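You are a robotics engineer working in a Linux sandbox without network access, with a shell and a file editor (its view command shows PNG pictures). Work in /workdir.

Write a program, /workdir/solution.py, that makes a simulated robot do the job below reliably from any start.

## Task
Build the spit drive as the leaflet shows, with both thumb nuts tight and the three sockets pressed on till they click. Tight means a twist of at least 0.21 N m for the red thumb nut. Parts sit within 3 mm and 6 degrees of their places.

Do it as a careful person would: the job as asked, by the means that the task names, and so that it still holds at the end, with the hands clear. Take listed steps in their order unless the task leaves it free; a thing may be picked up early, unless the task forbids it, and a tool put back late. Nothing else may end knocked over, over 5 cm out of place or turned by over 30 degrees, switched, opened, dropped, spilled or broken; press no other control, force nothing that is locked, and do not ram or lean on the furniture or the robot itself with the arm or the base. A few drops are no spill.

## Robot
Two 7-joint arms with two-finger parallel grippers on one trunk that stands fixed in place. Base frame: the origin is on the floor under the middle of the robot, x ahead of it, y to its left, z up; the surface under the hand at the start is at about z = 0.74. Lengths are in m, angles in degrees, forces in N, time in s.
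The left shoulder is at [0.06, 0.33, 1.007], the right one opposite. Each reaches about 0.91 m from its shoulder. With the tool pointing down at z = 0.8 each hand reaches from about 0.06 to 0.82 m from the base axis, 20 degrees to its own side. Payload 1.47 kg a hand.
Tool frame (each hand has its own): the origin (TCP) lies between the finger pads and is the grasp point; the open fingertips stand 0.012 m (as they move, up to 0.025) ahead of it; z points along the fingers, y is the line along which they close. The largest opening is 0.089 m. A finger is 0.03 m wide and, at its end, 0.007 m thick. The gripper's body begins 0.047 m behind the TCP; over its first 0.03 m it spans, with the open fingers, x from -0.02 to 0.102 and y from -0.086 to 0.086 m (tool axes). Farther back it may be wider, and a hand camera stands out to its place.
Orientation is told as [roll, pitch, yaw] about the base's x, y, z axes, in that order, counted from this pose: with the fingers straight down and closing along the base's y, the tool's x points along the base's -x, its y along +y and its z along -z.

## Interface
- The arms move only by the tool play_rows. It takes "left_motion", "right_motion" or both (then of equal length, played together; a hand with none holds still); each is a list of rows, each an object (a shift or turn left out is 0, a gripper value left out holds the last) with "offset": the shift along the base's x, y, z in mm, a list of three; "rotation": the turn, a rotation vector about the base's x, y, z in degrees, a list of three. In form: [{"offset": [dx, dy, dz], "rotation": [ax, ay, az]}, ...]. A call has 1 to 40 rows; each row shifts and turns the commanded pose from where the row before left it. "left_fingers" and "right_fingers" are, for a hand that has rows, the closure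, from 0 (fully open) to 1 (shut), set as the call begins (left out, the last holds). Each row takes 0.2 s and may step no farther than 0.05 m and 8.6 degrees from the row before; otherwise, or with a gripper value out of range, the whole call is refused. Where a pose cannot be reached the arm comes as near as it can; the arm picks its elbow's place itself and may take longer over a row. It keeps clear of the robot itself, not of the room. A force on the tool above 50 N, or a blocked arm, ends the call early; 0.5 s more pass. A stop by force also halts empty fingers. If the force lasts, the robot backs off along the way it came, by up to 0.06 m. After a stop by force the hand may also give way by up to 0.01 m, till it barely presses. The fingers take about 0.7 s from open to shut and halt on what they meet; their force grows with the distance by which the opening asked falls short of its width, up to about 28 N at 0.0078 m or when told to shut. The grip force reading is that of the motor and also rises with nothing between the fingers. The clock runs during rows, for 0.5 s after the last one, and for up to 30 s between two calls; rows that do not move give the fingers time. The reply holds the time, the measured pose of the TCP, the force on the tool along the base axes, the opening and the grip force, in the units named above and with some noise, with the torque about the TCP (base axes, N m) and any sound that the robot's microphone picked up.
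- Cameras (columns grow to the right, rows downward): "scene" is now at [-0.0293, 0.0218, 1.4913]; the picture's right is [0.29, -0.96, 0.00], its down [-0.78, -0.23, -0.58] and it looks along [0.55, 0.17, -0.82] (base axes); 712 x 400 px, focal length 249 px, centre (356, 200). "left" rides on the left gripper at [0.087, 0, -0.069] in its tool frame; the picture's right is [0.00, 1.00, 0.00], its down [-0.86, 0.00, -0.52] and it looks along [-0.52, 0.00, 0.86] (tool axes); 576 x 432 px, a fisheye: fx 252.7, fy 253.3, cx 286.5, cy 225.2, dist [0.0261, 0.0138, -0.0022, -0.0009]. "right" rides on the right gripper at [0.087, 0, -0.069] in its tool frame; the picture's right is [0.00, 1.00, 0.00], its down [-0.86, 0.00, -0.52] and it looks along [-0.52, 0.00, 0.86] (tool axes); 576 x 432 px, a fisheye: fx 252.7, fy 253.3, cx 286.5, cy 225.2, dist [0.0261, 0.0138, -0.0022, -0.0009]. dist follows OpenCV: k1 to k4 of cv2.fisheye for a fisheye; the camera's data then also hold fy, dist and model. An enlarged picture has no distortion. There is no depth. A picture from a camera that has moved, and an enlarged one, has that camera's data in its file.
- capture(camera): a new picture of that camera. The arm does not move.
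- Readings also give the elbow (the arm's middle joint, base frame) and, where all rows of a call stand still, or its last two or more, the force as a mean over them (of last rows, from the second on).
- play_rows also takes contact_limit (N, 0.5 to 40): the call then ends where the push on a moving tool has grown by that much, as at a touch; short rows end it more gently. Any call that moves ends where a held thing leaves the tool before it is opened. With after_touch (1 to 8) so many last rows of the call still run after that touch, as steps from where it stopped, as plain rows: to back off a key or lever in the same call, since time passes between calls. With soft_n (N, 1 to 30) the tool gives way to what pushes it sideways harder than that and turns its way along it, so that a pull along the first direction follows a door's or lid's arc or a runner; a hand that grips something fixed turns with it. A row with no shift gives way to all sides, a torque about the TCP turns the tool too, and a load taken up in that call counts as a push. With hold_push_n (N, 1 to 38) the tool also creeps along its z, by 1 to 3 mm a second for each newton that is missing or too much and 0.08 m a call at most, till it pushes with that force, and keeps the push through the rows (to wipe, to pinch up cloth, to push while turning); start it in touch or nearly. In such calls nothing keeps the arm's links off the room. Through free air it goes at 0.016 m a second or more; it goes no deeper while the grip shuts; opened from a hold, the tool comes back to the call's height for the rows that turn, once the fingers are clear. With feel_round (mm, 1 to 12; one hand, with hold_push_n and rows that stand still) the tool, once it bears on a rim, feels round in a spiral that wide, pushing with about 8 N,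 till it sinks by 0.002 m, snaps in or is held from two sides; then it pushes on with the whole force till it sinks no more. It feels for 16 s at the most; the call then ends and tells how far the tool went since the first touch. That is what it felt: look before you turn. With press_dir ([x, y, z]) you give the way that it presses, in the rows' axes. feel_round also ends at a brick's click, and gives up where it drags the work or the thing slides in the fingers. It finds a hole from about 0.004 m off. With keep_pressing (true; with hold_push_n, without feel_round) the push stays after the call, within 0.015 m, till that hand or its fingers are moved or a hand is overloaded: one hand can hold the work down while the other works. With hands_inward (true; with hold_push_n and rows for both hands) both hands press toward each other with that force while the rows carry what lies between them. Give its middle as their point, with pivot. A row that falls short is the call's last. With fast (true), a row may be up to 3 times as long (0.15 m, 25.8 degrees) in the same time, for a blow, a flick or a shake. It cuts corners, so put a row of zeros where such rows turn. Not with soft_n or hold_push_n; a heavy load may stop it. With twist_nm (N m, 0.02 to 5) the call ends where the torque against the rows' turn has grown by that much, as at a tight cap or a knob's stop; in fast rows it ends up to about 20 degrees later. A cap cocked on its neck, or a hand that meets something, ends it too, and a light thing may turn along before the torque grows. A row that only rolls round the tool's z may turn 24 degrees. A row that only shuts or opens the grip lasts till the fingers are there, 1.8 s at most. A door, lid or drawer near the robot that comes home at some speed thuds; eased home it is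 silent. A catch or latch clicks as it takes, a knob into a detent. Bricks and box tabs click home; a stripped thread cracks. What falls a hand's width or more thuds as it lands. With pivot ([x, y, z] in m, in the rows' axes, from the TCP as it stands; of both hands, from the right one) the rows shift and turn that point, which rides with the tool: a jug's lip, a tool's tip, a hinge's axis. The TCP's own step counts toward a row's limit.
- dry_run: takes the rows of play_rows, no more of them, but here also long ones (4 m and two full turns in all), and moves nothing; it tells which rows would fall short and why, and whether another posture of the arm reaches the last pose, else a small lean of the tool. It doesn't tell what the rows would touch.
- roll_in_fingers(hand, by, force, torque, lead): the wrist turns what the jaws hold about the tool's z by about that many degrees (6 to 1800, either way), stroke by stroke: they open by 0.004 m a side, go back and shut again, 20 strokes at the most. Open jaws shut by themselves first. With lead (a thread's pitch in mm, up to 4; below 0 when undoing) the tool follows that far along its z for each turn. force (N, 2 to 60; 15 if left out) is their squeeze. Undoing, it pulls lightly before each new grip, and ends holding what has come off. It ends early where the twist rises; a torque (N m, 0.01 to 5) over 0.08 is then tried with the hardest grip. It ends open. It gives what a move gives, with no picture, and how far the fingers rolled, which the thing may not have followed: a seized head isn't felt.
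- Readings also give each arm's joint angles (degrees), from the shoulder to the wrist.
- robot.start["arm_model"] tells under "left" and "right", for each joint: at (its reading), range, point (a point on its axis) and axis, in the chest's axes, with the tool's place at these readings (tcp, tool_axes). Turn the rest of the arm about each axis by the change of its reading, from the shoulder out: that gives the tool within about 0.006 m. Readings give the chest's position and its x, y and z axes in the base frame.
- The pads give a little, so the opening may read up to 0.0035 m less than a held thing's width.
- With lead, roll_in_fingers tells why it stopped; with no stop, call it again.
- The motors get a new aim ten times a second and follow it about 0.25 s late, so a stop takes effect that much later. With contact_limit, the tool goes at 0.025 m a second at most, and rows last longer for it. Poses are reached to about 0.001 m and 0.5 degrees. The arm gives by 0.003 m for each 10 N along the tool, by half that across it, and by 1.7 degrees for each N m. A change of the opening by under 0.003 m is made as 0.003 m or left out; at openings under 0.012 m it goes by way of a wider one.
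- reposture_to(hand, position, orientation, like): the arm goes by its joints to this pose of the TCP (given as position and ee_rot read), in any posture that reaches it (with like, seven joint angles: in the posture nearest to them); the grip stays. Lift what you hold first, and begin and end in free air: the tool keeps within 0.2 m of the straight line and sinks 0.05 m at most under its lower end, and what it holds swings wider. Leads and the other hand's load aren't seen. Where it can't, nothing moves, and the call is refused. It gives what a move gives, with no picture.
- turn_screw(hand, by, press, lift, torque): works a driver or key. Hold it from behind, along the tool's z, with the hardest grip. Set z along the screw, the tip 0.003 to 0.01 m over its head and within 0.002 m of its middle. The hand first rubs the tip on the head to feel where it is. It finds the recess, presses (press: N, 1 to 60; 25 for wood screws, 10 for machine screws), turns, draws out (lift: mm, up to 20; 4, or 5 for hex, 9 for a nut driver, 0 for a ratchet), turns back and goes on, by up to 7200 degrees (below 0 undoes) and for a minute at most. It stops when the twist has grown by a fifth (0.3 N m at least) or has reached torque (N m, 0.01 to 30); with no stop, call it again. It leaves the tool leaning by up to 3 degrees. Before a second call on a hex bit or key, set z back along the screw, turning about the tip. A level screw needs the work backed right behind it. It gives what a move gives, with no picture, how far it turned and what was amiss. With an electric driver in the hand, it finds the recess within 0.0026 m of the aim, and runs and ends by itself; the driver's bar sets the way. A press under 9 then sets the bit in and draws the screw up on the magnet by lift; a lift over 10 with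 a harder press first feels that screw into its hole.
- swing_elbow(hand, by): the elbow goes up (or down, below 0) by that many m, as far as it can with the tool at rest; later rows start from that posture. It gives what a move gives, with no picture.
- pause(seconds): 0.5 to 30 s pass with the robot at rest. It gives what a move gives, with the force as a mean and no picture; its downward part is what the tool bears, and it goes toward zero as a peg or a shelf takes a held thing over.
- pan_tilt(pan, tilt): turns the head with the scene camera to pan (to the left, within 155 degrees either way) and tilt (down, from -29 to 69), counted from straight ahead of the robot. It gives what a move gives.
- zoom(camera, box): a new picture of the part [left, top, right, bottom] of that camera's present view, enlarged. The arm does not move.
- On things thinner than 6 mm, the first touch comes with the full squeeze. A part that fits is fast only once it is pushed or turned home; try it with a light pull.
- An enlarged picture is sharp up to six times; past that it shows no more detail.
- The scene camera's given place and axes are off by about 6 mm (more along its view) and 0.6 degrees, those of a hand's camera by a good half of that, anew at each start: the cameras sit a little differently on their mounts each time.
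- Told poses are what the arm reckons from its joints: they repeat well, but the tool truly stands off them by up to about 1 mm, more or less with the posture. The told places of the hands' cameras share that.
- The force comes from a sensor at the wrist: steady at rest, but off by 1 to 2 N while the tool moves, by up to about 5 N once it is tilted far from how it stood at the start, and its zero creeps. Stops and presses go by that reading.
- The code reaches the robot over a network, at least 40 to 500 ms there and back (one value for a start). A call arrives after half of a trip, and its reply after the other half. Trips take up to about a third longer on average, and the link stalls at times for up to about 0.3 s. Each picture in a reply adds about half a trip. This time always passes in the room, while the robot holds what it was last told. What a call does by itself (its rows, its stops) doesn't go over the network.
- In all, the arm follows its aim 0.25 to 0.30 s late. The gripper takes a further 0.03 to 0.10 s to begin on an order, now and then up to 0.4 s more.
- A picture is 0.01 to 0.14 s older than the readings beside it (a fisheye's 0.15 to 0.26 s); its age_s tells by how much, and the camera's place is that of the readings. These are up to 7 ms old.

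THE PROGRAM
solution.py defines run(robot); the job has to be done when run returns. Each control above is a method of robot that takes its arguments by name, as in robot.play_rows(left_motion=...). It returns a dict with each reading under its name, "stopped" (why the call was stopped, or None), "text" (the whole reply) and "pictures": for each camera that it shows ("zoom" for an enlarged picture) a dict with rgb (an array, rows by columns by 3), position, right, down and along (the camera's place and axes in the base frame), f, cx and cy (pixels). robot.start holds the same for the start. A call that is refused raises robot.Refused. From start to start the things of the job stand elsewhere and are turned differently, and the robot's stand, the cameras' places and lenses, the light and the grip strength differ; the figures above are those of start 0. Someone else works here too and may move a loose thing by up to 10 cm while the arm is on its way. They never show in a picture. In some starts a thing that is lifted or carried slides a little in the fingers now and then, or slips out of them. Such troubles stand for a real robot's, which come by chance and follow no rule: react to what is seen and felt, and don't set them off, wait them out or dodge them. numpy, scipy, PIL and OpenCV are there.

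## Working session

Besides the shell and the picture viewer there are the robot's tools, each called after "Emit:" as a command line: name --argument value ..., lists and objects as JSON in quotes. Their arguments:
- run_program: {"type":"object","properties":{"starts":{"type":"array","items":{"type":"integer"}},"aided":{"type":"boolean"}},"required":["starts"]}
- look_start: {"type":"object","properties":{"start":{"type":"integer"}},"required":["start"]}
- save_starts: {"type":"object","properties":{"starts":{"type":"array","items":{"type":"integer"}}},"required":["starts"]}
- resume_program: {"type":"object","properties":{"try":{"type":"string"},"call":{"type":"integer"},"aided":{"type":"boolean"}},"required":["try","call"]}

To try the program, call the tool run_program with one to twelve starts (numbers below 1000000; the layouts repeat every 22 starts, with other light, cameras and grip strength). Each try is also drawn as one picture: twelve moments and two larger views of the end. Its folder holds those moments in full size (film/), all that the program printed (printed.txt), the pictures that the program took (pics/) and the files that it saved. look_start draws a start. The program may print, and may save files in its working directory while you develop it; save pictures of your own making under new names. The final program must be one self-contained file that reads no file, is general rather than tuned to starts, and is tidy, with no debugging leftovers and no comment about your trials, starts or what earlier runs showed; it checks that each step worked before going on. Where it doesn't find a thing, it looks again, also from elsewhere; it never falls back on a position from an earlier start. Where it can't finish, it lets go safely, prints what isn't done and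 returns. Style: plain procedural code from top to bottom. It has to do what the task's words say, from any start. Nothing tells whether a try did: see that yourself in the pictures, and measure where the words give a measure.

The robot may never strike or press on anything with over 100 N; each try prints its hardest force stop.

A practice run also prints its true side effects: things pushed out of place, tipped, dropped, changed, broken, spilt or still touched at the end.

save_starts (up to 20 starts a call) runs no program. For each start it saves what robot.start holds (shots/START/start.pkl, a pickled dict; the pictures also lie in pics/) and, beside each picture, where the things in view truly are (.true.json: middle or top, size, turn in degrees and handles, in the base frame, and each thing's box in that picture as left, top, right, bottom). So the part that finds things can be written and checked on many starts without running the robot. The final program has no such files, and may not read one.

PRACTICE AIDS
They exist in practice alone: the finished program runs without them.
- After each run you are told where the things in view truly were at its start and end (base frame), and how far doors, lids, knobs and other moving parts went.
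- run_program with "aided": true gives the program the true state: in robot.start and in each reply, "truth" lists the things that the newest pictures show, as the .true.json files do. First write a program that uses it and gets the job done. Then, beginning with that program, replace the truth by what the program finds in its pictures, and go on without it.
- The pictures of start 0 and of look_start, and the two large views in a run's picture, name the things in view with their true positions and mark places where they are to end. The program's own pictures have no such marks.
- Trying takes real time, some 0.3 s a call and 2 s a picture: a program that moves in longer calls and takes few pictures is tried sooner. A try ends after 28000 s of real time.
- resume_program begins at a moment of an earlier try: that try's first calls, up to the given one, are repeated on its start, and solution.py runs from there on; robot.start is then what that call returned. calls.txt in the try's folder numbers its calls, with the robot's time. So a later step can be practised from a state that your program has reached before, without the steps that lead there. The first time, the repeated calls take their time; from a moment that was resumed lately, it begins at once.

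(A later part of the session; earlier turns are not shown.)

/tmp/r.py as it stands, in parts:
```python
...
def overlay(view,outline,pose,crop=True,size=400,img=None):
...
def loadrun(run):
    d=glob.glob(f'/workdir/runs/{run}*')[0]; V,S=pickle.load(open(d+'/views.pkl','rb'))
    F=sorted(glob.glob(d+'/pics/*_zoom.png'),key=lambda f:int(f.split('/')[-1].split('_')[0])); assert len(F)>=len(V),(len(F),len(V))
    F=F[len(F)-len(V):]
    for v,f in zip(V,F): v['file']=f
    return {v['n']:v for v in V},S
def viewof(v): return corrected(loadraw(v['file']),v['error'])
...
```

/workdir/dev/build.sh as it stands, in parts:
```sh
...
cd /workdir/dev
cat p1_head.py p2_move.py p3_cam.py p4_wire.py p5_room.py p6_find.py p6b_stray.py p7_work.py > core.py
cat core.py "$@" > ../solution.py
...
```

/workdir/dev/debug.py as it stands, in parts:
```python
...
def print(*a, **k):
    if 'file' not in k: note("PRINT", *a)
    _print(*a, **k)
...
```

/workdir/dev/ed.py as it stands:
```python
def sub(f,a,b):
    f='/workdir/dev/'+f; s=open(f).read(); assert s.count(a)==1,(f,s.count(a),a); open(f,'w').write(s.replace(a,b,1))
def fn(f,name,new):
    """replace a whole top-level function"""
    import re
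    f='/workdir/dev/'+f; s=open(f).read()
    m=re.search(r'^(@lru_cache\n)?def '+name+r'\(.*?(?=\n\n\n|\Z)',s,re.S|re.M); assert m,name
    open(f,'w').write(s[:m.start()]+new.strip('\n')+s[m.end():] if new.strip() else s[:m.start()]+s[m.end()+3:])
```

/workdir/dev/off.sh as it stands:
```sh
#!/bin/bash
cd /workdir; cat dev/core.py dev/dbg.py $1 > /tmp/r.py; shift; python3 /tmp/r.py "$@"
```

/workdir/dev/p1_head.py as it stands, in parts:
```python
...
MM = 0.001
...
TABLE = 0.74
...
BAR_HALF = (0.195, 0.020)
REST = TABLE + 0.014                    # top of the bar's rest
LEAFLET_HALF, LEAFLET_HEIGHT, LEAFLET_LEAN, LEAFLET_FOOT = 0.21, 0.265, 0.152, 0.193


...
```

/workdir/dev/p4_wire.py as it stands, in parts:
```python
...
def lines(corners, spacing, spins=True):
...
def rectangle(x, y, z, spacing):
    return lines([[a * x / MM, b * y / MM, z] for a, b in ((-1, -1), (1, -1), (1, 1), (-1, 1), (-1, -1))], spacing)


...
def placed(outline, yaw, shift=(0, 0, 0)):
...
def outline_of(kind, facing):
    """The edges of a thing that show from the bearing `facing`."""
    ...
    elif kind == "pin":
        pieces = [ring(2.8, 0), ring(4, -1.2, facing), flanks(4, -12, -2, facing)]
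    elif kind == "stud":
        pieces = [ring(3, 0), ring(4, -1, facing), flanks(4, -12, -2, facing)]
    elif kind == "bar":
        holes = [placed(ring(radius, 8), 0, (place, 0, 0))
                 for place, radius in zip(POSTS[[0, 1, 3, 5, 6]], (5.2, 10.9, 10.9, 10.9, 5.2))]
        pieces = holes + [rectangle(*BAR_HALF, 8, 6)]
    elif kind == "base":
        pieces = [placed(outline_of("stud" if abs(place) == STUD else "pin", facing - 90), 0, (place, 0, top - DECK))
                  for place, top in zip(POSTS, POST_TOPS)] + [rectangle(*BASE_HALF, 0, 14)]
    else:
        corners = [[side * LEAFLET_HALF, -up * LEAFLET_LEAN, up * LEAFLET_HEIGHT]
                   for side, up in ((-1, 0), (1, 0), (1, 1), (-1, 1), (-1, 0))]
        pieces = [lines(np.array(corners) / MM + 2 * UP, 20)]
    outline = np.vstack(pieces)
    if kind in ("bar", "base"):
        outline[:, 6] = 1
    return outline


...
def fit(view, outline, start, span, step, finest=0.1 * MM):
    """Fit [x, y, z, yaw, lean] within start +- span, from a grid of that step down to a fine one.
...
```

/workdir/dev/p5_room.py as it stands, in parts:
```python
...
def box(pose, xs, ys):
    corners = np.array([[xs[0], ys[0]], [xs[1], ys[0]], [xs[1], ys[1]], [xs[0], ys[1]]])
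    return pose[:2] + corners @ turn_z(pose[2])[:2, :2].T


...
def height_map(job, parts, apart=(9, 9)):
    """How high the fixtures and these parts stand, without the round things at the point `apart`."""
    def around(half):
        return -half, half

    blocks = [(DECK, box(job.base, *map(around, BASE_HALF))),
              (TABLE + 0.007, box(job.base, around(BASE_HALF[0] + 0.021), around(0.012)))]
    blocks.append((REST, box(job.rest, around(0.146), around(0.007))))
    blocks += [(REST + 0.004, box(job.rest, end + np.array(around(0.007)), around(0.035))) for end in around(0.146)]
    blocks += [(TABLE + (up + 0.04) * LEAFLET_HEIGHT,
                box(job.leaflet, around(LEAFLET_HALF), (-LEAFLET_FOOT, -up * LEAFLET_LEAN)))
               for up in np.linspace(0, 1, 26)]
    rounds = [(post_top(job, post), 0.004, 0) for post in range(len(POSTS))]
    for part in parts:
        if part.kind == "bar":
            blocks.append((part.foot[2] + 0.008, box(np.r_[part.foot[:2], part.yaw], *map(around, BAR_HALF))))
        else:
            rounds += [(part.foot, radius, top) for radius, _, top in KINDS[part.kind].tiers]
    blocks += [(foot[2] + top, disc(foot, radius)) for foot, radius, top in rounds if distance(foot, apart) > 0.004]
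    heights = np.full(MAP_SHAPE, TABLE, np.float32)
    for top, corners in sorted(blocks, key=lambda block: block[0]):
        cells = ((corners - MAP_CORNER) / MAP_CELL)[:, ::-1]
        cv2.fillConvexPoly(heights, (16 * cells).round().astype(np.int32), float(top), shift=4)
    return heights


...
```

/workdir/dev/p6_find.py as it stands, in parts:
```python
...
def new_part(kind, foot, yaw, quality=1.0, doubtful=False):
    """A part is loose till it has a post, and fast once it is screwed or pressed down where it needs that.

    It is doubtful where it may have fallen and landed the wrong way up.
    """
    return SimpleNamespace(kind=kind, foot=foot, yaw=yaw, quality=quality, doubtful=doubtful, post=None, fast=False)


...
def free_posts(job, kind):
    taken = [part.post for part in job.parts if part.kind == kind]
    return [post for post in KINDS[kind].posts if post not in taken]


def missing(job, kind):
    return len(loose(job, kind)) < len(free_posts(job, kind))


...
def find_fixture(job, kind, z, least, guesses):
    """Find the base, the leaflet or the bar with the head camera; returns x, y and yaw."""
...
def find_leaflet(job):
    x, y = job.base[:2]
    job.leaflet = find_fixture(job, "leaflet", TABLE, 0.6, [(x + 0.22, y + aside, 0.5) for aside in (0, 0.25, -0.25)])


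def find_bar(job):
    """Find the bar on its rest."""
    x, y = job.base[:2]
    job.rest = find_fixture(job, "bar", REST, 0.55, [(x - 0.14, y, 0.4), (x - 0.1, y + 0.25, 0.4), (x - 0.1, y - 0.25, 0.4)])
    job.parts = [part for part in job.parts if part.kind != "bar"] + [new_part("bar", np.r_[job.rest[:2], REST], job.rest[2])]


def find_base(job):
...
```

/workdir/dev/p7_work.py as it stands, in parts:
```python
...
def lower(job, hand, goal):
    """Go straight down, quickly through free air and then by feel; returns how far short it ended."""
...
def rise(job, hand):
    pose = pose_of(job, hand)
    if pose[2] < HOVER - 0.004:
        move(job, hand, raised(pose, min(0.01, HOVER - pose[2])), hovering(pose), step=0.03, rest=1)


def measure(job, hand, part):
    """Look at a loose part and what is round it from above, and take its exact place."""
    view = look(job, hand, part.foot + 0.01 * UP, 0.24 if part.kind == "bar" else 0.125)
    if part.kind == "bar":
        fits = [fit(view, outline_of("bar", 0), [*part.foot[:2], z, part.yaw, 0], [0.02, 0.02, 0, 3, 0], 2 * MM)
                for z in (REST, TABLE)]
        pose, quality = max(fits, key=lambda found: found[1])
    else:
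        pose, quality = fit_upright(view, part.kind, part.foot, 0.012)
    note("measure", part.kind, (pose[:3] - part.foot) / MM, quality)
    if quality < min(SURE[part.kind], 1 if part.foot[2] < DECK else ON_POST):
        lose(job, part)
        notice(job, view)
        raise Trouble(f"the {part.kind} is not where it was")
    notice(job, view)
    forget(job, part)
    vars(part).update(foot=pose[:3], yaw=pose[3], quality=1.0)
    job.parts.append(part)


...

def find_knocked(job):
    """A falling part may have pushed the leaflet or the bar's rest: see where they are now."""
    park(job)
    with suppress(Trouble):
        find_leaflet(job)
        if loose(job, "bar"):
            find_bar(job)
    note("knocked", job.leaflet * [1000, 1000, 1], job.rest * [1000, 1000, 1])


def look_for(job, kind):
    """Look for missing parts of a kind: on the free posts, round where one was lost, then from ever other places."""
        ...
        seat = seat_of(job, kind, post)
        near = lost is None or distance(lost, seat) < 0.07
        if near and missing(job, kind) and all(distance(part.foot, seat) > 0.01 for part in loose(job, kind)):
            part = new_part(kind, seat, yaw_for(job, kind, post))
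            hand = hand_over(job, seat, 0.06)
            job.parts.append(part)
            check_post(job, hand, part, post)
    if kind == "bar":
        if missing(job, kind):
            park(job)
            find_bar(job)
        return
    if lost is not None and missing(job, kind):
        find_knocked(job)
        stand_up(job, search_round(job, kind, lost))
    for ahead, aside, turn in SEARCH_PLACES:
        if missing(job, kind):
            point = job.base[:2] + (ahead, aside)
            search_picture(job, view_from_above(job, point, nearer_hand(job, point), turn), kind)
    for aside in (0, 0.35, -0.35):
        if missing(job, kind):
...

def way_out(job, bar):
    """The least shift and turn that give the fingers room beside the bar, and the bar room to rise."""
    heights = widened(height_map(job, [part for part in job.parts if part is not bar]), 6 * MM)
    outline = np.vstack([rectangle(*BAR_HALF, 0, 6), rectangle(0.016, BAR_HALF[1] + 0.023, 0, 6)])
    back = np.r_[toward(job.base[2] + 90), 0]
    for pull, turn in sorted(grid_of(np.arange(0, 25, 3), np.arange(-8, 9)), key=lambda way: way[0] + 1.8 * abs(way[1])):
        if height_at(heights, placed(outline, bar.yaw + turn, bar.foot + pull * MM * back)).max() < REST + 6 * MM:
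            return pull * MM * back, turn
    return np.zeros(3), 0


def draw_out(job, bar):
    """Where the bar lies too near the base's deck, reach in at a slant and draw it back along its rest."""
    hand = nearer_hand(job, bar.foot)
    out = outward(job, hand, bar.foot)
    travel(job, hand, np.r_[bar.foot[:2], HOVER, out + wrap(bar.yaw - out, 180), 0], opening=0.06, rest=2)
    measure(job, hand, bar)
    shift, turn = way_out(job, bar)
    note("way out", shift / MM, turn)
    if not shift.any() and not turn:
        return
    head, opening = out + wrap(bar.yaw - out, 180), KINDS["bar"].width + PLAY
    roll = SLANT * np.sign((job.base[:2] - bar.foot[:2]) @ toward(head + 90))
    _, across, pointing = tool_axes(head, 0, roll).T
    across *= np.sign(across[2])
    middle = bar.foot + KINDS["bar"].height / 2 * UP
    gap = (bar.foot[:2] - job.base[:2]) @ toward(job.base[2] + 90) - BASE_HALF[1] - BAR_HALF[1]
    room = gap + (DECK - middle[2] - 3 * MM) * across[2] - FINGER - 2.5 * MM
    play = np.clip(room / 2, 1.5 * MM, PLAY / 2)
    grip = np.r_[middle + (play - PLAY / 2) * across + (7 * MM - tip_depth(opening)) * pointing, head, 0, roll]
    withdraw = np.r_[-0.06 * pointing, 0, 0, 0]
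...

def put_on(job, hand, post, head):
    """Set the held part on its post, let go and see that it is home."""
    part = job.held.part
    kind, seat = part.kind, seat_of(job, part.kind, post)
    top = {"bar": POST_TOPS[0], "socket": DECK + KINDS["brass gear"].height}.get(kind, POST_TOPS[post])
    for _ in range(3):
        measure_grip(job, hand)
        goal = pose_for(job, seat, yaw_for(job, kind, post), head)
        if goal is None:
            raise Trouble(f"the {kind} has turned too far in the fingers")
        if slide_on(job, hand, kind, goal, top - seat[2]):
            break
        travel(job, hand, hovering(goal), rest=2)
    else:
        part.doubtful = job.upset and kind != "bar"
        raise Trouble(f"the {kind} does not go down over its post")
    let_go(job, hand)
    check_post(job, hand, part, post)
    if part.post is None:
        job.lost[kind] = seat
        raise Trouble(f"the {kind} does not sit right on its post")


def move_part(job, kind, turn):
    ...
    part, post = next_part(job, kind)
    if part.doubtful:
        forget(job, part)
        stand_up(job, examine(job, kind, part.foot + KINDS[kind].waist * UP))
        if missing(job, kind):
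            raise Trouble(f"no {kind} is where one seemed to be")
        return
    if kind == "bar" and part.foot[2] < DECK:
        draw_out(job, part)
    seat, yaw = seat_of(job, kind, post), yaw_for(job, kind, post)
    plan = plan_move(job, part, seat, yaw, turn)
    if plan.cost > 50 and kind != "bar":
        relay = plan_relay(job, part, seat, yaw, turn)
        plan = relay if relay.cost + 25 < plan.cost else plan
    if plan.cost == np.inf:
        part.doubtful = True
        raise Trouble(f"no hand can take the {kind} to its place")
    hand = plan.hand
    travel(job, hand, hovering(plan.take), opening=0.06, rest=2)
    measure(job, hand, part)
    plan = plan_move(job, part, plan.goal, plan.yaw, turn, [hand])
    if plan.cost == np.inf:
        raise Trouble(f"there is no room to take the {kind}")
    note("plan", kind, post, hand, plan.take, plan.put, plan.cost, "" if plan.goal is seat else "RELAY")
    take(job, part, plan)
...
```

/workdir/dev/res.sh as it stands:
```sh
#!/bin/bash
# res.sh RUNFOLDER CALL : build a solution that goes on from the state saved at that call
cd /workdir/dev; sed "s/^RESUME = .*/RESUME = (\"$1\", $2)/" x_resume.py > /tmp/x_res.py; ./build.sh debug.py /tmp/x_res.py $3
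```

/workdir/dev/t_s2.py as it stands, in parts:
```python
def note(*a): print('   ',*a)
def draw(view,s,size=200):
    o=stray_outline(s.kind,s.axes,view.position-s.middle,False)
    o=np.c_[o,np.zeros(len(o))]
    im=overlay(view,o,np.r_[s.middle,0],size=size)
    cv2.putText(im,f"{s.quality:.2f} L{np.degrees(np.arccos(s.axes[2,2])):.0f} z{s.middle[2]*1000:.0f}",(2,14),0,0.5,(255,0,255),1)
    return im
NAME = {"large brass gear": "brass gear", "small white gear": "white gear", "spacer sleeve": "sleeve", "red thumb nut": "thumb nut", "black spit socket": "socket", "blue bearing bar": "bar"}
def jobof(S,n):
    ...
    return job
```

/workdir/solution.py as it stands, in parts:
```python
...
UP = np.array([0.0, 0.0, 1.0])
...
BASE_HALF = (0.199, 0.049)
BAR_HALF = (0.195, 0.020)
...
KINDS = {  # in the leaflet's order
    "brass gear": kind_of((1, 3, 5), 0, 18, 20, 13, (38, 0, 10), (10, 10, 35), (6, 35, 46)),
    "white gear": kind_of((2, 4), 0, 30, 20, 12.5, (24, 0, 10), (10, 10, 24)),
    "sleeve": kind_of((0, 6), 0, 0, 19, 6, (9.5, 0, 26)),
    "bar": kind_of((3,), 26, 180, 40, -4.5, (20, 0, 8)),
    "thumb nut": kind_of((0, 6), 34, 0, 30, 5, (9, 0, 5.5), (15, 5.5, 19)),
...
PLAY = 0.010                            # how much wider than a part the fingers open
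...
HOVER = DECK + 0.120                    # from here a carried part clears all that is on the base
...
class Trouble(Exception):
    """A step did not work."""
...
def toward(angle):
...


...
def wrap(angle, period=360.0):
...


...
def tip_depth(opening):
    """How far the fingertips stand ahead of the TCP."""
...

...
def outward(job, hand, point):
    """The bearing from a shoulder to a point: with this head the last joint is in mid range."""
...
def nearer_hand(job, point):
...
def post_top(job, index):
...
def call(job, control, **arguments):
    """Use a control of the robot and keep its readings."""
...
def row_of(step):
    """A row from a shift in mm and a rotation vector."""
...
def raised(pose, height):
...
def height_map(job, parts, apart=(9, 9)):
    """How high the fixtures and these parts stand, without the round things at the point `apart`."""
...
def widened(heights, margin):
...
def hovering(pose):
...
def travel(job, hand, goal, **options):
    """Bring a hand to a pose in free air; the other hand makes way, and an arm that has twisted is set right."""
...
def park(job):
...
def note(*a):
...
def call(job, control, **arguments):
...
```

```bash
cd /workdir/dev; python3 - <<'E'
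from ed import *
sub('p4_wire.py','''    elif kind == "base":
''','''    elif kind == "rest":
        pieces = [placed(rectangle(*REST_ENDS, 0, 4), 0, (side * REST_HALF[0], 0, 0)) for side in (-1, 1)]
        pieces += [lines([[-135, side * REST_HALF[1] / MM, -8], [135, side * REST_HALF[1] / MM, -8]], 10) for side in (-1, 1)]
    elif kind == "base":
''')
sub('p4_wire.py','if kind in ("bar", "base"):','if kind in ("bar", "rest", "base"):')
sub('p1_head.py','''REST = TABLE + 0.014                    # top of the bar's rest
''','''REST = TABLE + 0.014                    # top of the bar's rest
REST_HALF, REST_ENDS = (0.146, 0.007), (0.007, 0.035)   # half sizes of its spine and of the blocks at its ends
''')
sub('p5_room.py','''    blocks.append((REST, box(job.rest, around(0.146), around(0.007))))
    blocks += [(REST + 0.004, box(job.rest, end + np.array(around(0.007)), around(0.035))) for end in around(0.146)]
''','''    blocks.append((REST, box(job.rest, *map(around, REST_HALF))))
    blocks += [(REST + 0.004, box(job.rest, end + np.array(around(REST_ENDS[0])), around(REST_ENDS[1])))
               for end in around(REST_HALF[0])]
''')
E
sed -n 1,66p p4_wire.py; ./build.sh debug.py
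cat > /tmp/t.py <<'E'
exec(open('/workdir/dev/t_s2.py').read())
ims=[]
for run in ('031','032','033','034'):
    V,S=loadrun(run); v=V[max(V)]; view=viewof(v); x,y=v['base'][:2]
    print(run,[(t['name'][-4:],t['centre'],t['yaw']) for t in v['truth'] if 'bar' in t['name']])
    im=view.rgb.copy()
    for kind,z in (('bar',REST),('bar',TABLE),('rest',REST)):
        t=time.time()
        pose,q=fit(view,outline_of(kind,180),[x-0.14,y,z,90,0],[.18,.22,0,32,0],6*MM,0.5*MM)
        print('  ',kind,z,pose*[1000,1000,1000,1,1],round(q,2),round(time.time()-t,1))
        if z==REST: overlay(view,outline_of(kind,180),pose,False,img=im)
    ims.append(im)
Image.fromarray(np.vstack([np.hstack(ims[:2]),np.hstack(ims[2:])])).save('/tmp/g.png')
E
./off.sh /tmp/t.py
```

```text
# ---------------------------------------------------------------- outlines
# An outline is an array of edge points about a thing's foot: place, direction, and whether the
# point goes round with the thing's yaw.

def edge_points(places, directions, spins):
    return np.column_stack([np.asarray(places) * MM, directions, np.full(len(places), float(spins))])


def ring(radius, z, facing=None, count=None):
    """A level circle (sizes in mm), or only its half that faces the given bearing."""
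    count = count or int(16 + 2 * radius)
    if facing is None:
        angles = np.linspace(0, 360, count, endpoint=False)
    else:
        angles = facing + np.linspace(-75, 75, count // 2)
    c, s = toward(angles)
    return edge_points(np.c_[radius * c, radius * s, z + 0 * c], np.c_[-s, c, 0 * c], False)


def spokes(radius, z, count):
    """What a rim of teeth looks like whatever its yaw."""
    c, s = toward(np.linspace(0, 360, count, endpoint=False))
    return edge_points(np.c_[radius * c, radius * s, z + 0 * c], np.c_[c, s, 0 * c], False)


def lines(corners, spacing, spins=True):
    pieces = []
    for a, b in zip(np.array(corners[:-1], float), np.array(corners[1:], float)):
        count = max(1, round(np.linalg.norm(b - a) / spacing))
        places = a + np.outer((np.arange(count) + 0.5) / count, b - a)
        pieces.append(edge_points(places, np.tile((b - a) / np.linalg.norm(b - a), (count, 1)), spins))
    return np.vstack(pieces)


def rectangle(x, y, z, spacing):
    return lines([[a * x / MM, b * y / MM, z] for a, b in ((-1, -1), (1, -1), (1, 1), (-1, 1), (-1, -1))], spacing)


def flanks(radius, low, high, facing):
    """The two sides of an upright cylinder as seen from a bearing."""
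    feet = [radius * toward(facing + side) for side in (-87, 87)]
    return np.vstack([lines([[*foot, low], [*foot, high]], 2.5, False) for foot in feet])


def placed(outline, yaw, shift=(0, 0, 0)):
    result = outline.copy()
    spins = outline[:, 6] > 0
    for columns in (slice(0, 3), slice(3, 6)):
        result[spins, columns] = outline[spins, columns] @ turn_z(yaw).T
    result[:, :3] += shift
    return result


@lru_cache
def teeth(kind):
    """The top edges of a gear's teeth."""
    count, profile = TEETH[kind]
    root = profile[0][0]
    tooth = [lines([[r, side * w, 10] for r, w in profile], 3) for side in (-1, 1)]
    tooth.append(placed(lines([[root, -1, 10], [root, 1, 10]], 3), 180 / count))
    return np.vstack([placed(np.vstack(tooth), 360 * k / count) for k in range(count)])


def square_hole():
    return lines([[7.2, 0, 32], [0, 7.2, 32], [-7.2, 0, 32], [0, -7.2, 32], [7.2, 0, 32]], 1.2)

031 [(' bar', [0.507, 0.127, 0.758], -90.0)]
   bar 0.754 [505.3  127.45 754.    90.33   0.  ] 0.95 0.7
   bar 0.74 [515.43 125.95 740.    90.33   0.  ] 0.66 0.6
   rest 0.754 [488.8  131.95 754.    90.41   0.  ] 0.57 0.2
032 [(' bar', [0.566, 0.111, 0.744], -86.0)]
   bar 0.754 [554.43 109.45 754.    93.79   0.  ] 0.86 0.7
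   bar 0.74 [564.93 110.95 740.    93.79   0.  ] 0.92 0.6
   rest 0.754 [488.8  131.95 754.    90.41   0.  ] 0.95 0.2
033 [(' bar', [0.565, 0.108, 0.744], -95.0)]
   bar 0.754 [552.93 106.07 754.    84.9    0.  ] 0.85 0.6
   bar 0.74 [563.8  108.32 740.    85.06   0.  ] 0.92 0.6
   rest 0.754 [458.05 140.95 754.    77.65   0.  ] 0.96 0.2
034 [(' bar', [0.587, 0.112, 0.744], -88.0)]
   bar 0.754 [575.05 110.2  754.    91.98   0.  ] 0.87 0.7
   bar 0.74 [586.3  112.07 740.    91.98   0.  ] 0.92 0.6
   rest 0.754 [476.43 132.32 754.    85.88   0.  ] 0.95 0.2
```

```bash
cd /workdir/dev; cat p2_move.py p3_cam.py; cat x_resume.py
```

```text
# ---------------------------------------------------------------- moving

def call(job, control, **arguments):
    """Use a control of the robot and keep its readings."""
    reply = getattr(job.robot, control)(**arguments)
    job.reading.update({key: value for key, value in reply.items() if key != "pictures"})
    return reply


def measured_axes(job, hand):
    turn = Rotation.from_euler("xyz", job.reading[hand + "_ee_rot"], degrees=True)
    return turn.as_matrix() @ np.diag([-1.0, 1.0, -1.0])


def pose_of(job, hand):
    """The measured tool pose, with the head counted as far round as the wrist is turned."""
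    position = np.array(job.reading[hand + "_position"])
    axes = measured_axes(job, hand)
    rough = outward(job, hand, position) + SIDE[hand] * job.reading[hand + "_joint angles"][6]
    head = rough + wrap(bearing(axes[:, 1]) + 90 - rough)
    return np.r_[position, head, np.degrees(np.arcsin(axes[2, 0]))]


def opening_of(job, hand):
    return job.reading[hand + "_opening"]


def poses_between(start, goal, step, turn):
    change = goal - start
    count = max(np.linalg.norm(change[:3]) / step, np.linalg.norm(change[3:]) / turn, 1)
    count = int(np.ceil(count))
    return [start + change * k / count for k in range(1, count + 1)]


def closure(opening):
    return float(np.clip(1 - opening / FULL_OPEN, 0, 1))


def row_of(step):
    """A row from a shift in mm and a rotation vector."""
    return {"offset": step[:3].tolist(), "rotation": step[3:].tolist()}


def move(job, hand, *goals, step=0.04, turn=8.0, rest=0, opening=None, **options):
    """Go through the goals in straight lines; returns why the arm stopped early, or None."""
    if opening is not None:
        options[hand + "_fingers"] = closure(opening)
    pose, axes = pose_of(job, hand), measured_axes(job, hand)
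    pose, rows = np.r_[pose, -np.degrees(np.arcsin(axes[2, 1]))], []
    for goal in goals:
        for ahead in poses_between(pose, np.r_[goal, 0][:6], step, turn):
            axes_ahead = tool_axes(*ahead[3:])
            rotation = Rotation.from_matrix(axes_ahead @ axes.T).as_rotvec(degrees=True)
            rows.append(row_of(np.r_[(ahead[:3] - pose[:3]) / MM, rotation]))
            pose, axes = ahead, axes_ahead
    rows += [{}] * rest
    for first in range(0, len(rows), 40):
        reply = call(job, "play_rows", **{hand + "_motion": rows[first:first + 40]}, **options)
        if reply["stopped"]:
            return reply["stopped"]
    return "the arm does not reach there" if np.linalg.norm(pose_of(job, hand)[:3] - pose[:3]) > 0.008 else None


def set_fingers(job, hand, opening):
    """Drive the fingers to an opening; 0 grips with full force."""
    call(job, "play_rows", **{hand + "_motion": [{}], hand + "_fingers": closure(opening)})


def settle(job, hand, goal):
    """Take out what the arm is still off a pose."""
    for _ in range(3):
        miss = abs(pose_of(job, hand) - goal)
        if miss[:2].max() > 0.4 * MM or miss[3:].max() > 0.25:
            move(job, hand, goal, contact_limit=TOUCH)


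def raised(pose, height):
    return pose + np.r_[height * UP, 0, 0]


# ---------------------------------------------------------------- pictures

def camera_axes(picture):
    return np.column_stack([picture["right"], picture["down"], picture["along"]])


def corrected(picture, error):
    """A picture with its camera's mounting error (shift and turn, in camera axes) taken out."""
    axes = camera_axes(picture)
    return SimpleNamespace(rgb=picture["rgb"], f=picture["f"], centre=np.array([picture["cx"], picture["cy"]]),
                           position=picture["position"] + axes @ error[:3],
                           axes=axes @ Rotation.from_rotvec(error[3:]).as_matrix(), raw=picture, edges={})


def project(view, points):
    seen = (points - view.position) @ view.axes
    return view.centre + view.f * seen[..., :2] / np.maximum(seen[..., 2:], 1e-3)


def in_picture(view, points, border):
    pixels = project(view, points)
    return np.all((pixels > border) & (pixels < np.array(view.rgb.shape[1::-1]) - 1 - border), axis=-1)


def look(job, camera, point, radius):
    """An enlarged picture of what lies within the radius of a point."""
    lens = job.lens[camera]
    if camera == "scene":
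        position, axes = lens["position"], camera_axes(lens)
    else:
        tool = measured_axes(job, camera)
        position = pose_of(job, camera)[:3] + tool @ job.mount[camera][0]
        axes = tool @ job.mount[camera][1]
    ray = (np.asarray(point) - position) @ axes
    off_axis = np.arctan2(np.hypot(*ray[:2]), ray[2])
    spread = np.arctan2(radius, np.linalg.norm(ray))
    if camera == "scene":
        off_axis, spread = np.tan(off_axis), np.tan(spread)
    middle = np.array([lens["cx"], lens["cy"]]) + lens["f"] * off_axis * toward(bearing(ray))
    size = np.array(lens["rgb"].shape[1::-1]) - 1
    half = np.clip(lens["f"] * spread * (np.array([1, 0.56]) if camera == "scene" else np.ones(2)), 25, size / 2)
    middle = np.clip(middle, half, size - half)
    reply = call(job, "zoom", camera=camera, box=np.r_[middle - half, middle + half].round().tolist())
    return corrected(reply["pictures"]["zoom"], job.camera_error[camera])


# ======== resume from a saved state (dev only)
import sys
RESUME = ("RUN", 0)
def run(robot):
    V, S = pickle.load(open(f"/workdir/runs/{RESUME[0]}/views.pkl", "rb"))
    job = SimpleNamespace(**pickle.loads(S[RESUME[1]]))
    job.robot, job.reading = robot, dict(robot.start)
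    job.lens = dict(pickle.load(open(f"/workdir/shots/{int(RESUME[0].split('start')[1].split('_')[0]) % 22 % 20}/start.pkl", "rb"))["pictures"])
    JOB[0] = job
    call(job, "pause", seconds=0.5)
    try:
        try: assemble(job)
        except (Trouble, robot.Refused) as trouble: print(f"Giving up: {trouble}.")
        wind_up(job); print("undone", undone(job))
    except Exception: note("EXC", traceback.format_exc()); _print(traceback.format_exc()[-300:])
    pickle.dump((VIEWS, STATES), open("views.pkl", "wb"))
```

```bash
cd /workdir/dev; cat > /tmp/t.py <<'E'
exec(open('/workdir/dev/t_s2.py').read())
import re
for run in ('028_start7','029_start13','029_start15','029_start17','028_start2'):
    V,S=loadrun(run); d=glob.glob(f'/workdir/runs/{run}*')[0]
    for l in open(d+'/log.txt'):
        m=re.match(r'#(\d+) \S+ measure bar',l)
        if not m: continue
        v=V[int(m[1])]; view=viewof(v)
        t=[t for t in v['truth'] if t['name']=='blue bearing bar'][0]; c=np.array(t['centre'])
        a=fit(view,outline_of('bar',0),[c[0]+.005,c[1]-.008,REST,t['yaw']+1,0],[.02,.02,0,3,0],2*MM)
        t0=time.time();b=fit(view,outline_of('bar',0),[c[0]+.005,c[1]-.008,REST-.006,t['yaw']+1,0],[.02,.02,.012,3,0],2*MM)
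        print(run,c*1000,a[0]*[1000,1000,1000,1,1],round(a[1],2),b[0]*[1000,1000,1000,1,1],round(b[1],2),round(time.time()-t0,1))
E
./off.sh /tmp/t.py
```

```text
028_start7 [465.  60. 758.] [465.69  61.06 754.   -90.04   0.  ] 0.85 [465.69  61.06 753.63 -90.04   0.  ] 0.85 0.3
028_start7 [465.  60. 758.] [465.75  61.06 754.   -90.1    0.  ] 0.86 [465.81  61.12 753.62 -90.1    0.  ] 0.87 0.3
029_start13 [332. -93. 758.] [331.75 -94.69 754.   -95.54   0.  ] 0.89 [331.75 -94.62 753.06 -95.54   0.  ] 0.89 0.3
029_start13 [332. -93. 758.] [331.75 -94.5  754.   -95.45   0.  ] 0.89 [331.75 -94.44 753.31 -95.43   0.  ] 0.89 0.3
029_start15 [456. 125. 758.] [456.56 123.62 754.   -90.96   0.  ] 0.86 [456.56 123.62 753.25 -90.99   0.  ] 0.86 0.3
029_start15 [456. 125. 758.] [456.69 124.06 754.   -90.99   0.  ] 0.86 [456.75 123.88 753.5  -91.02   0.  ] 0.87 0.3
029_start17 [491. 132. 758.] [490.94 131.81 754.   -89.4    0.  ] 0.86 [490.94 131.88 753.5  -89.4    0.  ] 0.86 0.3
029_start17 [491. 132. 758.] [491.   131.75 754.   -89.45   0.  ] 0.86 [491.   131.75 753.88 -89.45   0.  ] 0.86 0.3
028_start2 [385. -50. 755.] [ 384.5   -53.    754.   -107.45    0.  ] 0.84 [ 384.44  -53.06  753.37 -107.45    0.  ] 0.84 0.3
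028_start2 [385. -50. 755.] [ 384.25  -52.75  754.   -107.34    0.  ] 0.83 [ 384.25  -52.94  753.38 -107.34    0.  ] 0.83 0.3
```

```bash
cd /workdir/dev; python3 - <<'E'
from ed import *
sub('p7_work.py','''        fits = [fit(view, outline_of("bar", 0), [*part.foot[:2], z, part.yaw, 0], [0.02, 0.02, 0, 3, 0], 2 * MM)
                for z in (REST, TABLE)]
        pose, quality = max(fits, key=lambda found: found[1])
''','''        pose, quality = fit(view, outline_of("bar", 0), [*part.foot, part.yaw, 0], [0.02, 0.02, 0.016, 3, 0], 2 * MM)
''')
fn('p6_find.py','find_bar','''def find_bar(job):
    """Find the bar in front of the base, and return its x, y and yaw."""
    x, y = job.base[:2]
    bar = find_fixture(job, "bar", REST, 0.55, [(x - 0.14, y, 0.4), (x - 0.1, y + 0.25, 0.4), (x - 0.1, y - 0.25, 0.4)])
    job.parts = [part for part in job.parts if part.kind != "bar"] + [new_part("bar", np.r_[bar[:2], REST], bar[2])]
    return bar
''')
sub('p7_work.py','''    find_bar(job)
    for hand in ("right", "left"):''','''    job.rest = find_bar(job)
    for hand in ("right", "left"):''')
fn('p7_work.py','find_knocked','''def find_knocked(job):
    """A falling part may have pushed the leaflet, the bar or its rest: see where they are now."""
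    park(job)
    with suppress(Trouble):
        find_leaflet(job)
    with suppress(Trouble):
        if free_posts(job, "bar"):
            job.rest = find_bar(job)
        job.rest = find_fixture(job, "rest", REST, 0.65, [(job.base[0] - 0.14, job.base[1], 0.4)])
    note("knocked", job.leaflet * [1000, 1000, 1], job.rest * [1000, 1000, 1])
''')
sub('p7_work.py','''        if missing(job, kind):
            park(job)
            find_bar(job)
        return
''','''        if missing(job, kind):
            find_knocked(job)
        return
''')
sub('p7_work.py','''def draw_out(job, bar):
    """Where the bar lies too near the base's deck, reach in at a slant and draw it back along its rest."""
    hand = nearer_hand(job, bar.foot)
    out = outward(job, hand, bar.foot)
    travel(job, hand, np.r_[bar.foot[:2], HOVER, out + wrap(bar.yaw - out, 180), 0], opening=0.06, rest=2)
    measure(job, hand, bar)
    shift, turn = way_out(job, bar)
''','''def draw_out(job, hand, bar):
    """Where the bar's rest is too near the base's deck, reach in at a slant and draw the bar back along it."""
    shift, turn = way_out(job, bar)
''')
sub('p7_work.py','''    head, opening = out + wrap(bar.yaw - out, 180), KINDS["bar"].width + PLAY
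''','''    head, opening = along_bar(job, hand, bar), KINDS["bar"].width + PLAY
''')
sub('p7_work.py','''def way_out(job, bar):
    """The least shift and turn that give the fingers room beside the bar, and the bar room to rise."""
    heights = widened(height_map(job, [part for part in job.parts if part is not bar]), 6 * MM)
    outline = np.vstack([rectangle(*BAR_HALF, 0, 6), rectangle(0.016, BAR_HALF[1] + 0.023, 0, 6)])
''','''def along_bar(job, hand, bar):
    out = outward(job, hand, bar.foot)
    return out + wrap(bar.yaw - out, 180)


def bar_room(foot, yaw):
    """The outline of the bar and of the fingers beside it."""
    return placed(np.vstack([rectangle(*BAR_HALF, 0, 6), rectangle(0.016, BAR_HALF[1] + 0.023, 0, 6)]), yaw, foot)[:, :3]


def way_out(job, bar):
    """The least shift and turn that give the fingers room beside the bar, and the bar room to rise."""
    heights = widened(height_map(job, [part for part in job.parts if part is not bar]), 6 * MM)
''')
sub('p7_work.py','''placed(outline, bar.yaw + turn, bar.foot + pull * MM * back)''','''bar_room(bar.foot + pull * MM * back, bar.yaw + turn)''')
sub('p7_work.py','''def put_on(job, hand, post, head):''','''def drag_out(job, hand, bar):
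    """Where the bar has fallen too near the base's deck, press on its near edge and drag it back."""
    back = np.r_[toward(job.base[2] + 90), 0]
    pull = BASE_HALF[1] + 0.008 - ((bar_room(bar.foot, bar.yaw) - post_top(job, 3)) @ back).min()
    note("drag", pull / MM)
    if not 4 * MM < pull < 0.06:
        return
    top = bar.foot + 0.012 * back + KINDS["bar"].height * UP
    pose = np.r_[top + tip_depth(0) * UP, along_bar(job, hand, bar), 0]
    travel(job, hand, hovering(pose), opening=0)
    if lower(job, hand, raised(pose, -0.006)) > 0.01:
        raise Trouble("something is in the fingers' way to the bar")
    rows = [row_of(np.r_[pull / MM / 10 * back, 0, 0, 0])] * 10
    call(job, "play_rows", **{hand + "_motion": [{}] * 4 + rows}, hold_push_n=10, press_dir=[0, 0, -1])
    rise(job, hand)
    bar.foot = bar.foot + pull * back


def free_bar(job, bar):
    """Look at the bar, and see to it that the fingers get round it."""
    hand = nearer_hand(job, bar.foot)
    travel(job, hand, np.r_[bar.foot[:2], HOVER, along_bar(job, hand, bar), 0], opening=0.06, rest=2)
    measure(job, hand, bar)
    (draw_out if bar.foot[2] > REST - 3 * MM else drag_out)(job, hand, bar)


def put_on(job, hand, post, head):''')
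sub('p7_work.py','''        draw_out(job, part)
''','''        free_bar(job, part)
''')
sub('p7_work.py','''        part.doubtful = True
        raise Trouble(f"no hand can take''','''        part.doubtful = kind != "bar"
        raise Trouble(f"no hand can take''')
E
echo "0.86 go" > frac.txt; cat >> x_bar.py <<'E'
_tighten = tighten
def tighten(job, nut):
    if "stop" in open("/workdir/dev/frac.txt").read(): raise SystemError
    _tighten(job, nut)
E
echo "0.86 go stop" > frac.txt; ./res.sh 029_start17 177 x_bar.py; grep -c . ../solution.py; ls ../runs | tail -3
```

```text
1625
032_start17
033_start17
034_start17
```

Emit:
resume_program --try "029_start17" --call 177 --aided true

```text
start 17: the program ran to its end; ended at 574 s after 95 calls; force stops 0; side effects: none; picture: runs/035_start17/film.png
truly, at the start (base frame, m): large brass gear middle [0.722, 0.433, 0.763], turned -119.0 degrees; large brass gear middle [0.591, 0.555, 0.763], turned 32.0 degrees; large brass gear middle [0.776, 0.041, 0.763], turned -96.0 degrees; small white gear middle [0.652, -0.236, 0.752], turned -158.0 degrees; spacer sleeve middle [0.589, 0.347, 0.753], turned 67.0 degrees; small white gear middle [0.784, -0.104, 0.752], turned -143.0 degrees; spacer sleeve middle [0.728, 0.519, 0.753], turned -145.0 degrees; blue bearing bar middle [0.491, 0.132, 0.758], turned -89.0 degrees; red thumb nut middle [0.531, -0.17, 0.749], turned 28.0 degrees; red thumb nut middle [0.734, -0.258, 0.749], turned 82.0 degrees; black spit socket middle [0.597, 0.04, 0.756], turned 87.0 degrees; black spit socket middle [0.454, -0.121, 0.756], turned 103.0 degrees; black spit socket middle [0.632, -0.346, 0.756], turned -50.0 degrees; bar rest middle [0.491, 0.132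, 0.747], turned -89.0 degrees
truly, at the end (base frame, m): large brass gear middle [0.675, 0.11, 0.813], turned -144.0 degrees; large brass gear middle [0.675, 0.223, 0.813], turned 18.0 degrees; large brass gear middle [0.675, -0.003, 0.813], turned -108.0 degrees; small white gear middle [0.675, 0.053, 0.802], turned -137.0 degrees; spacer sleeve middle [0.675, -0.069, 0.803], turned 2.0 degrees; small white gear middle [0.675, 0.166, 0.802], turned -135.0 degrees; spacer sleeve middle [0.675, 0.288, 0.803], turned -69.0 degrees; blue bearing bar middle [0.675, 0.11, 0.82], turned -90.0 degrees; red thumb nut middle [0.675, 0.288, 0.841], turned 65.0 degrees; red thumb nut middle [0.734, -0.258, 0.749], turned 82.0 degrees; black spit socket middle [0.54, 0.04, 0.756], turned 73.0 degrees; black spit socket middle [0.454, -0.121, 0.756], turned 103.0 degrees; black spit socket middle [0.632, -0.346, 0.756], turned -50.0 degrees; bar rest middle [0.491, 0.132, 0.747], turned -89.0 degrees; leaflet middle [0.974, 0.061, 0.873], turned -87.0 degrees
the bar slipped out of the fingers; trying again
there is no room to take the bar; trying again
there is no room to take the bar; trying again
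(job, placed_parts[0])
    ~~~~~~~~~~~~~~~~~~~~~~~~~~~~~~~~~~~~~~~~~~~~~~~~^^^^^^^^^^^^^^^^^^^^^^
  File "solution.py", line 1970, in tighten
    if "stop" in open("/workdir/dev/frac.txt").read(): raise SystemError
                                                       ^^^^^^^^^^^^^^^^^
SystemError
```

```bash
cd /workdir; cat dev/lg.sh; grep -v ' \. ' runs/035_start17/log.txt | cut -c1-200 | head -50; sed -n '/ drag /,+8p' runs/035_start17/log.txt | grep ' \. ' | cut -c1-220 | head -20
```

```text
#!/bin/bash
# short log of a run
for d in /workdir/runs/$1*; do echo "--- $d"; grep -v "   \. \|  parts\|== move" $d/log.txt | python3 /workdir/dev/lg.py $2; done
#1 367s == move_part bar 0
#3 370s measure bar [-1.    -1.188 -0.25 ] 0.86
#3 370s   parts ba(492,133,1.00) th(733,-259,0.94) th(531,-170,0.63) so(632,-347,0.69) so(596,40,0.86) so(454,-122,0.85)
#3 370s way out [-0.  0.  0.] 0
#5 373s measure bar [0.312 0.125 0.125] 0.85
#5 373s   parts th(733,-259,0.94) th(531,-170,0.63) so(632,-347,0.69) so(596,40,0.85) so(454,-122,0.85) ba(491,132,1.00)
#5 373s plan bar 3 left [  0.491   0.132   0.773 -89.424   0.   ] [  0.674   0.11    0.836 -90.008   0.   ] 8.12 
#12 388s FORCED SLIP 11 13 [  0.639   0.11    0.872 -89.899   0.2  ]
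#15 393s truly [(' bar', [0.597, 0.11, 0.744], -89.0, 0, [0.74, 0.748]), ('rest', [0.491, 0.132, 0.747], -89.0, 0, [0.74, 0.754])]
#15 393s PRINT the bar slipped out of the fingers; trying again
#20 405s seat bar [ 0.6 -0.3  0.9] -0.31 0.26 [-1.875 -0.188  2.5  ] 0.26
#31 420s knocked [879.553  55.073  92.945] [489.553 132.323  90.618]
#31 420s == move_part bar 50
#33 426s measure bar [ 10.625   2.    -14.437] 0.85
#33 426s   parts th(733,-259,0.94) th(531,-170,0.63) so(632,-347,0.69) so(596,40,0.85) so(454,-122,0.85) ba(586,108,1.00)
#33 426s drag 22.21
#40 447s measure bar [ 6.188 -1.062  0.437] 0.85
#40 447s   parts th(733,-259,0.57) th(531,-170,0.38) so(596,40,0.85) so(454,-122,0.51) ba(574,110,1.00) so(546,40,0.76)
#40 447s PRINT there is no room to take the bar; trying again
#42 455s == move_part bar -50
#44 460s measure bar [ 0.5   -0.312 -0.188] 0.85
#44 460s   parts th(733,-259,0.57) th(531,-170,0.38) so(596,40,0.85) so(454,-122,0.51) so(546,39,0.70) ba(580,109,1.00)
#44 460s drag 6.65
#51 477s measure bar [ 5.75  -0.687 -0.188] 0.85
#51 477s   parts th(733,-259,0.57) th(531,-170,0.38) so(596,40,0.85) so(454,-122,0.51) so(545,39,0.68) ba(574,109,1.00)
#51 477s PRINT there is no room to take the bar; trying again
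#53 484s == move_part bar 100
#55 488s measure bar [0.125 0.188 0.25 ] 0.85
#55 488s   parts th(733,-259,0.57) th(531,-170,0.38) so(596,40,0.85) so(454,-122,0.51) so(545,39,0.70) ba(580,108,1.00)
#55 488s drag 5.87
#62 509s measure bar [ 2.875 -0.688 -0.063] 0.82
#62 509s   parts th(733,-259,0.34) th(531,-170,0.23) so(596,40,0.85) so(454,-122,0.30) so(542,40,0.70) ba(574,108,1.00)
#62 509s plan bar 3 left [ 0.577  0.108  0.768 88.601  8.   ] [ 0.674  0.11   0.837 89.992  8.   ] 80.93 
#69 524s grip bar [-0.     0.937 -0.188] 0.00 0.00 0.61 [0.615 0.621 0.621]
#75 534s touch -0.39
#78 538s seat bar [-1.   0.2 -0.7] -0.05 0.82 [-1.031  0.188 -0.687] 0.82
#78 538s == move_part thumb nut 0
#80 543s measure thumb nut [0.15 0.75 0.  ] 0.94
#80 543s   parts th(733,-259,0.34) th(531,-170,0.94) so(596,40,0.85) so(454,-121,0.91) so(542,40,0.70)
#80 543s plan thumb nut 6 left [  0.531  -0.17    0.77  -42.      0.   ] [ 0.674  0.288  0.861 -6.008  0.   ] 7.22 
#88 563s grip thumb nut [-0.394  0.112  0.056] 0.00 0.00 0.87 [0.867 0.871 0.871]
#92 570s touch 0.20
#95 573s seat thumb nut [-0.2  0.   7.3] -54.29 0.92 [-0.094  0.     7.469] 0.92
#95 573s EXC Traceback (most recent call last):
  File "solution.py", line 1940, in run
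    try: assemble(job)
         ~~~~~~~~^^^^^
  File "solution.py", line 1817, in assemble
    work_on(job, kind, failures[kind])
    ~~~~~~~^^^^^^^^^^^^^^^^^^^^^^^^^^^
#34 429s    . play l 1 {'left_fingers': 1.0} [584.4 110.8 909.8 -89.    0. ] F [0.1, 0.1, -0.3] w 0.00 J [ -6  25  34  98 -16  62 -56] 
#35 431s    . play l 3 {} [583.7 109.9 827.9 -89.1  -0.1] F [0.4, 0.3, -0.2] w 0.00 J [ -4  32  30 102 -20  51 -53] 
#36 435s    . play l 2 {'contact_limit': 5} [584.1 109.9 771.7 -89.1  -0.1] F [0.3, 0.2, 0.2] w 0.00 J [ -2  37  28 104 -24  45 -51] ['stopped in row 2 (left hand): the force on the tool changed by as much as was asked; 
#37 438s    . play l 14 {'hold_push_n': 10} [567.7 109.4 771.9 -88.9   0. ] F [4.3, 0.2, 9.3] w 0.00 J [ -2  35  28 108 -24  42 -50] 
#38 441s    . play l 7 {} [562.  110.6 901.4 -88.9   0.2] F [0.3, 0.2, -0.6] w 0.00 J [ -6  22  34 104 -14  59 -56] 
#39 447s    . play l 25 {'left_fingers': 0.33} [573.8 110.3 910.9  90.7  -0.3] F [-0.1, 0.6, -0.2] w 0.06 J [ 17  19   6 102  -2  59 116] 
#45 463s    . play l 1 {'left_fingers': 1.0} [569.3 109.4 909.  -90.6   0.1] F [0.3, 0.1, -0.5] w 0.00 J [ -5  22  32 102 -13  60 -58] 
#46 465s    . play l 3 {} [568.3 108.7 828.  -91.   -0.2] F [0.3, 0.0, -0.6] w 0.00 J [ -4  29  31 106 -20  50 -54] 
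#47 468s    . play l 2 {'contact_limit': 5} [568.8 108.7 771.7 -91.   -0.1] F [0.0, 0.0, -0.1] w 0.00 J [ -2  35  28 107 -23  44 -52] ['stopped in row 2 (left hand): the force on the tool changed by as much as was asked;
#48 472s    . play l 14 {'hold_push_n': 10} [567.3 108.5 771.7 -90.9   0.1] F [4.6, 0.4, 9.6] w 0.00 J [ -2  35  28 108 -24  42 -52] 
#49 475s    . play l 7 {} [561.  108.9 902.4 -90.9   0.2] F [0.5, -0.1, -0.7] w 0.00 J [ -6  22  34 104 -14  59 -58] 
#50 477s    . play l 3 {'left_fingers': 0.33} [574.5 109.  910.  -90.9   0.1] F [0.2, 0.2, -0.7] w 0.06 J [ -6  24  34 100 -14  61 -58] 
#56 491s    . play l 1 {'left_fingers': 1.0} [567.6 109.  910.1 -91.    0.2] F [0.1, 0.0, -0.4] w 0.00 J [ -5  22  32 102 -13  60 -59] 
#57 493s    . play l 3 {} [567.9 108.1 827.4 -90.7  -0.3] F [0.2, 0.4, 0.0] w 0.00 J [ -4  29  31 106 -20  50 -54] 
#58 496s    . play l 2 {'contact_limit': 5} [567.7 108.9 771.7 -90.6   0.1] F [0.5, 0.6, -0.2] w 0.00 J [ -2  35  28 108 -23  43 -52] ['stopped in row 2 (left hand): the force on the tool changed by as much as was asked;
#59 500s    . play l 14 {'hold_push_n': 10} [565.6 108.3 771.5 -90.7   0.1] F [2.2, 0.5, 10.6] w 0.00 J [ -2  34  28 109 -24  42 -51] 
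#60 503s    . play l 7 {} [561.4 109.  902.9 -90.7   0.3] F [0.1, 0.3, 0.0] w 0.00 J [ -6  22  34 104 -14  59 -58] 
#61 509s    . play l 25 {'left_fingers': 0.33} [572.5 108.6 909.4  89.2  -0.2] F [0.4, 0.2, -0.4] w 0.06 J [ 18  20   6 101  -2  59 114] 
```

```bash
cd /workdir/dev; python3 - <<'E'
from ed import *
sub('p7_work.py','''    pull = BASE_HALF[1] + 0.008 - ((bar_room(bar.foot, bar.yaw) - post_top(job, 3)) @ back).min()
    note("drag", pull / MM)
    if not 4 * MM < pull < 0.06:
        return
''','''    wanted = BASE_HALF[1] + 0.004 - ((bar_room(bar.foot, bar.yaw) - post_top(job, 3)) @ back).min()
    note("drag", wanted / MM)
    if not 0 < wanted < 0.06:
        return
''')
sub('p7_work.py','''    rows = [row_of(np.r_[pull / MM / 10 * back, 0, 0, 0])] * 10
''','''    rows = [row_of(np.r_[(wanted + 0.014) / MM * back, 0, 0, 0] / 10)] * 10
''')
sub('p7_work.py','''    bar.foot = bar.foot + pull * back
''','''    bar.foot = bar.foot + (wanted + 0.008) * back
''')
E
echo "0.93 go stop" > frac.txt; ./res.sh 029_start17 177 x_bar.py
```

```text
(no output)
```

Emit:
resume_program --try "029_start17" --call 177 --aided true

```text
start 17: the program ran to its end; ended at 506 s after 71 calls; force stops 0; side effects: none; picture: runs/036_start17/film.png
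truly, at the start (base frame, m): large brass gear middle [0.722, 0.433, 0.763], turned -119.0 degrees; large brass gear middle [0.591, 0.555, 0.763], turned 32.0 degrees; large brass gear middle [0.776, 0.041, 0.763], turned -96.0 degrees; small white gear middle [0.652, -0.236, 0.752], turned -158.0 degrees; spacer sleeve middle [0.589, 0.347, 0.753], turned 67.0 degrees; small white gear middle [0.784, -0.104, 0.752], turned -143.0 degrees; spacer sleeve middle [0.728, 0.519, 0.753], turned -145.0 degrees; blue bearing bar middle [0.491, 0.132, 0.758], turned -89.0 degrees; red thumb nut middle [0.531, -0.17, 0.749], turned 28.0 degrees; red thumb nut middle [0.734, -0.258, 0.749], turned 82.0 degrees; black spit socket middle [0.597, 0.04, 0.756], turned 87.0 degrees; black spit socket middle [0.454, -0.121, 0.756], turned 103.0 degrees; black spit socket middle [0.632, -0.346, 0.756], turned -50.0 degrees; bar rest middle [0.491, 0.132, 0.747], turned -89.0 degrees
truly, at the end (base frame, m): large brass gear middle [0.675, 0.11, 0.813], turned -144.0 degrees; large brass gear middle [0.675, 0.223, 0.813], turned 18.0 degrees; large brass gear middle [0.675, -0.003, 0.813], turned -108.0 degrees; small white gear middle [0.675, 0.053, 0.802], turned -136.0 degrees; spacer sleeve middle [0.675, -0.069, 0.803], turned 2.0 degrees; small white gear middle [0.675, 0.167, 0.802], turned -134.0 degrees; spacer sleeve middle [0.675, 0.288, 0.803], turned -67.0 degrees; blue bearing bar middle [0.674, 0.11, 0.82], turned -90.0 degrees; red thumb nut middle [0.675, 0.288, 0.841], turned 65.0 degrees; red thumb nut middle [0.734, -0.258, 0.749], turned 82.0 degrees; black spit socket middle [0.599, 0.029, 0.756], turned 104.0 degrees; black spit socket middle [0.454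, -0.121, 0.756], turned 103.0 degrees; black spit socket middle [0.632, -0.346, 0.756], turned -50.0 degrees; bar rest middle [0.46, 0.134, 0.747], turned -93.0 degrees; leaflet middle [0.974, 0.061, 0.873], turned -87.0 degrees
the bar slipped out of the fingers; trying again
(job, placed_parts[0])
    ~~~~~~~~~~~~~~~~~~~~~~~~~~~~~~~~~~~~~~~~~~~~~~~~^^^^^^^^^^^^^^^^^^^^^^
  File "solution.py", line 1970, in tighten
    if "stop" in open("/workdir/dev/frac.txt").read(): raise SystemError
                                                       ^^^^^^^^^^^^^^^^^
SystemError
```

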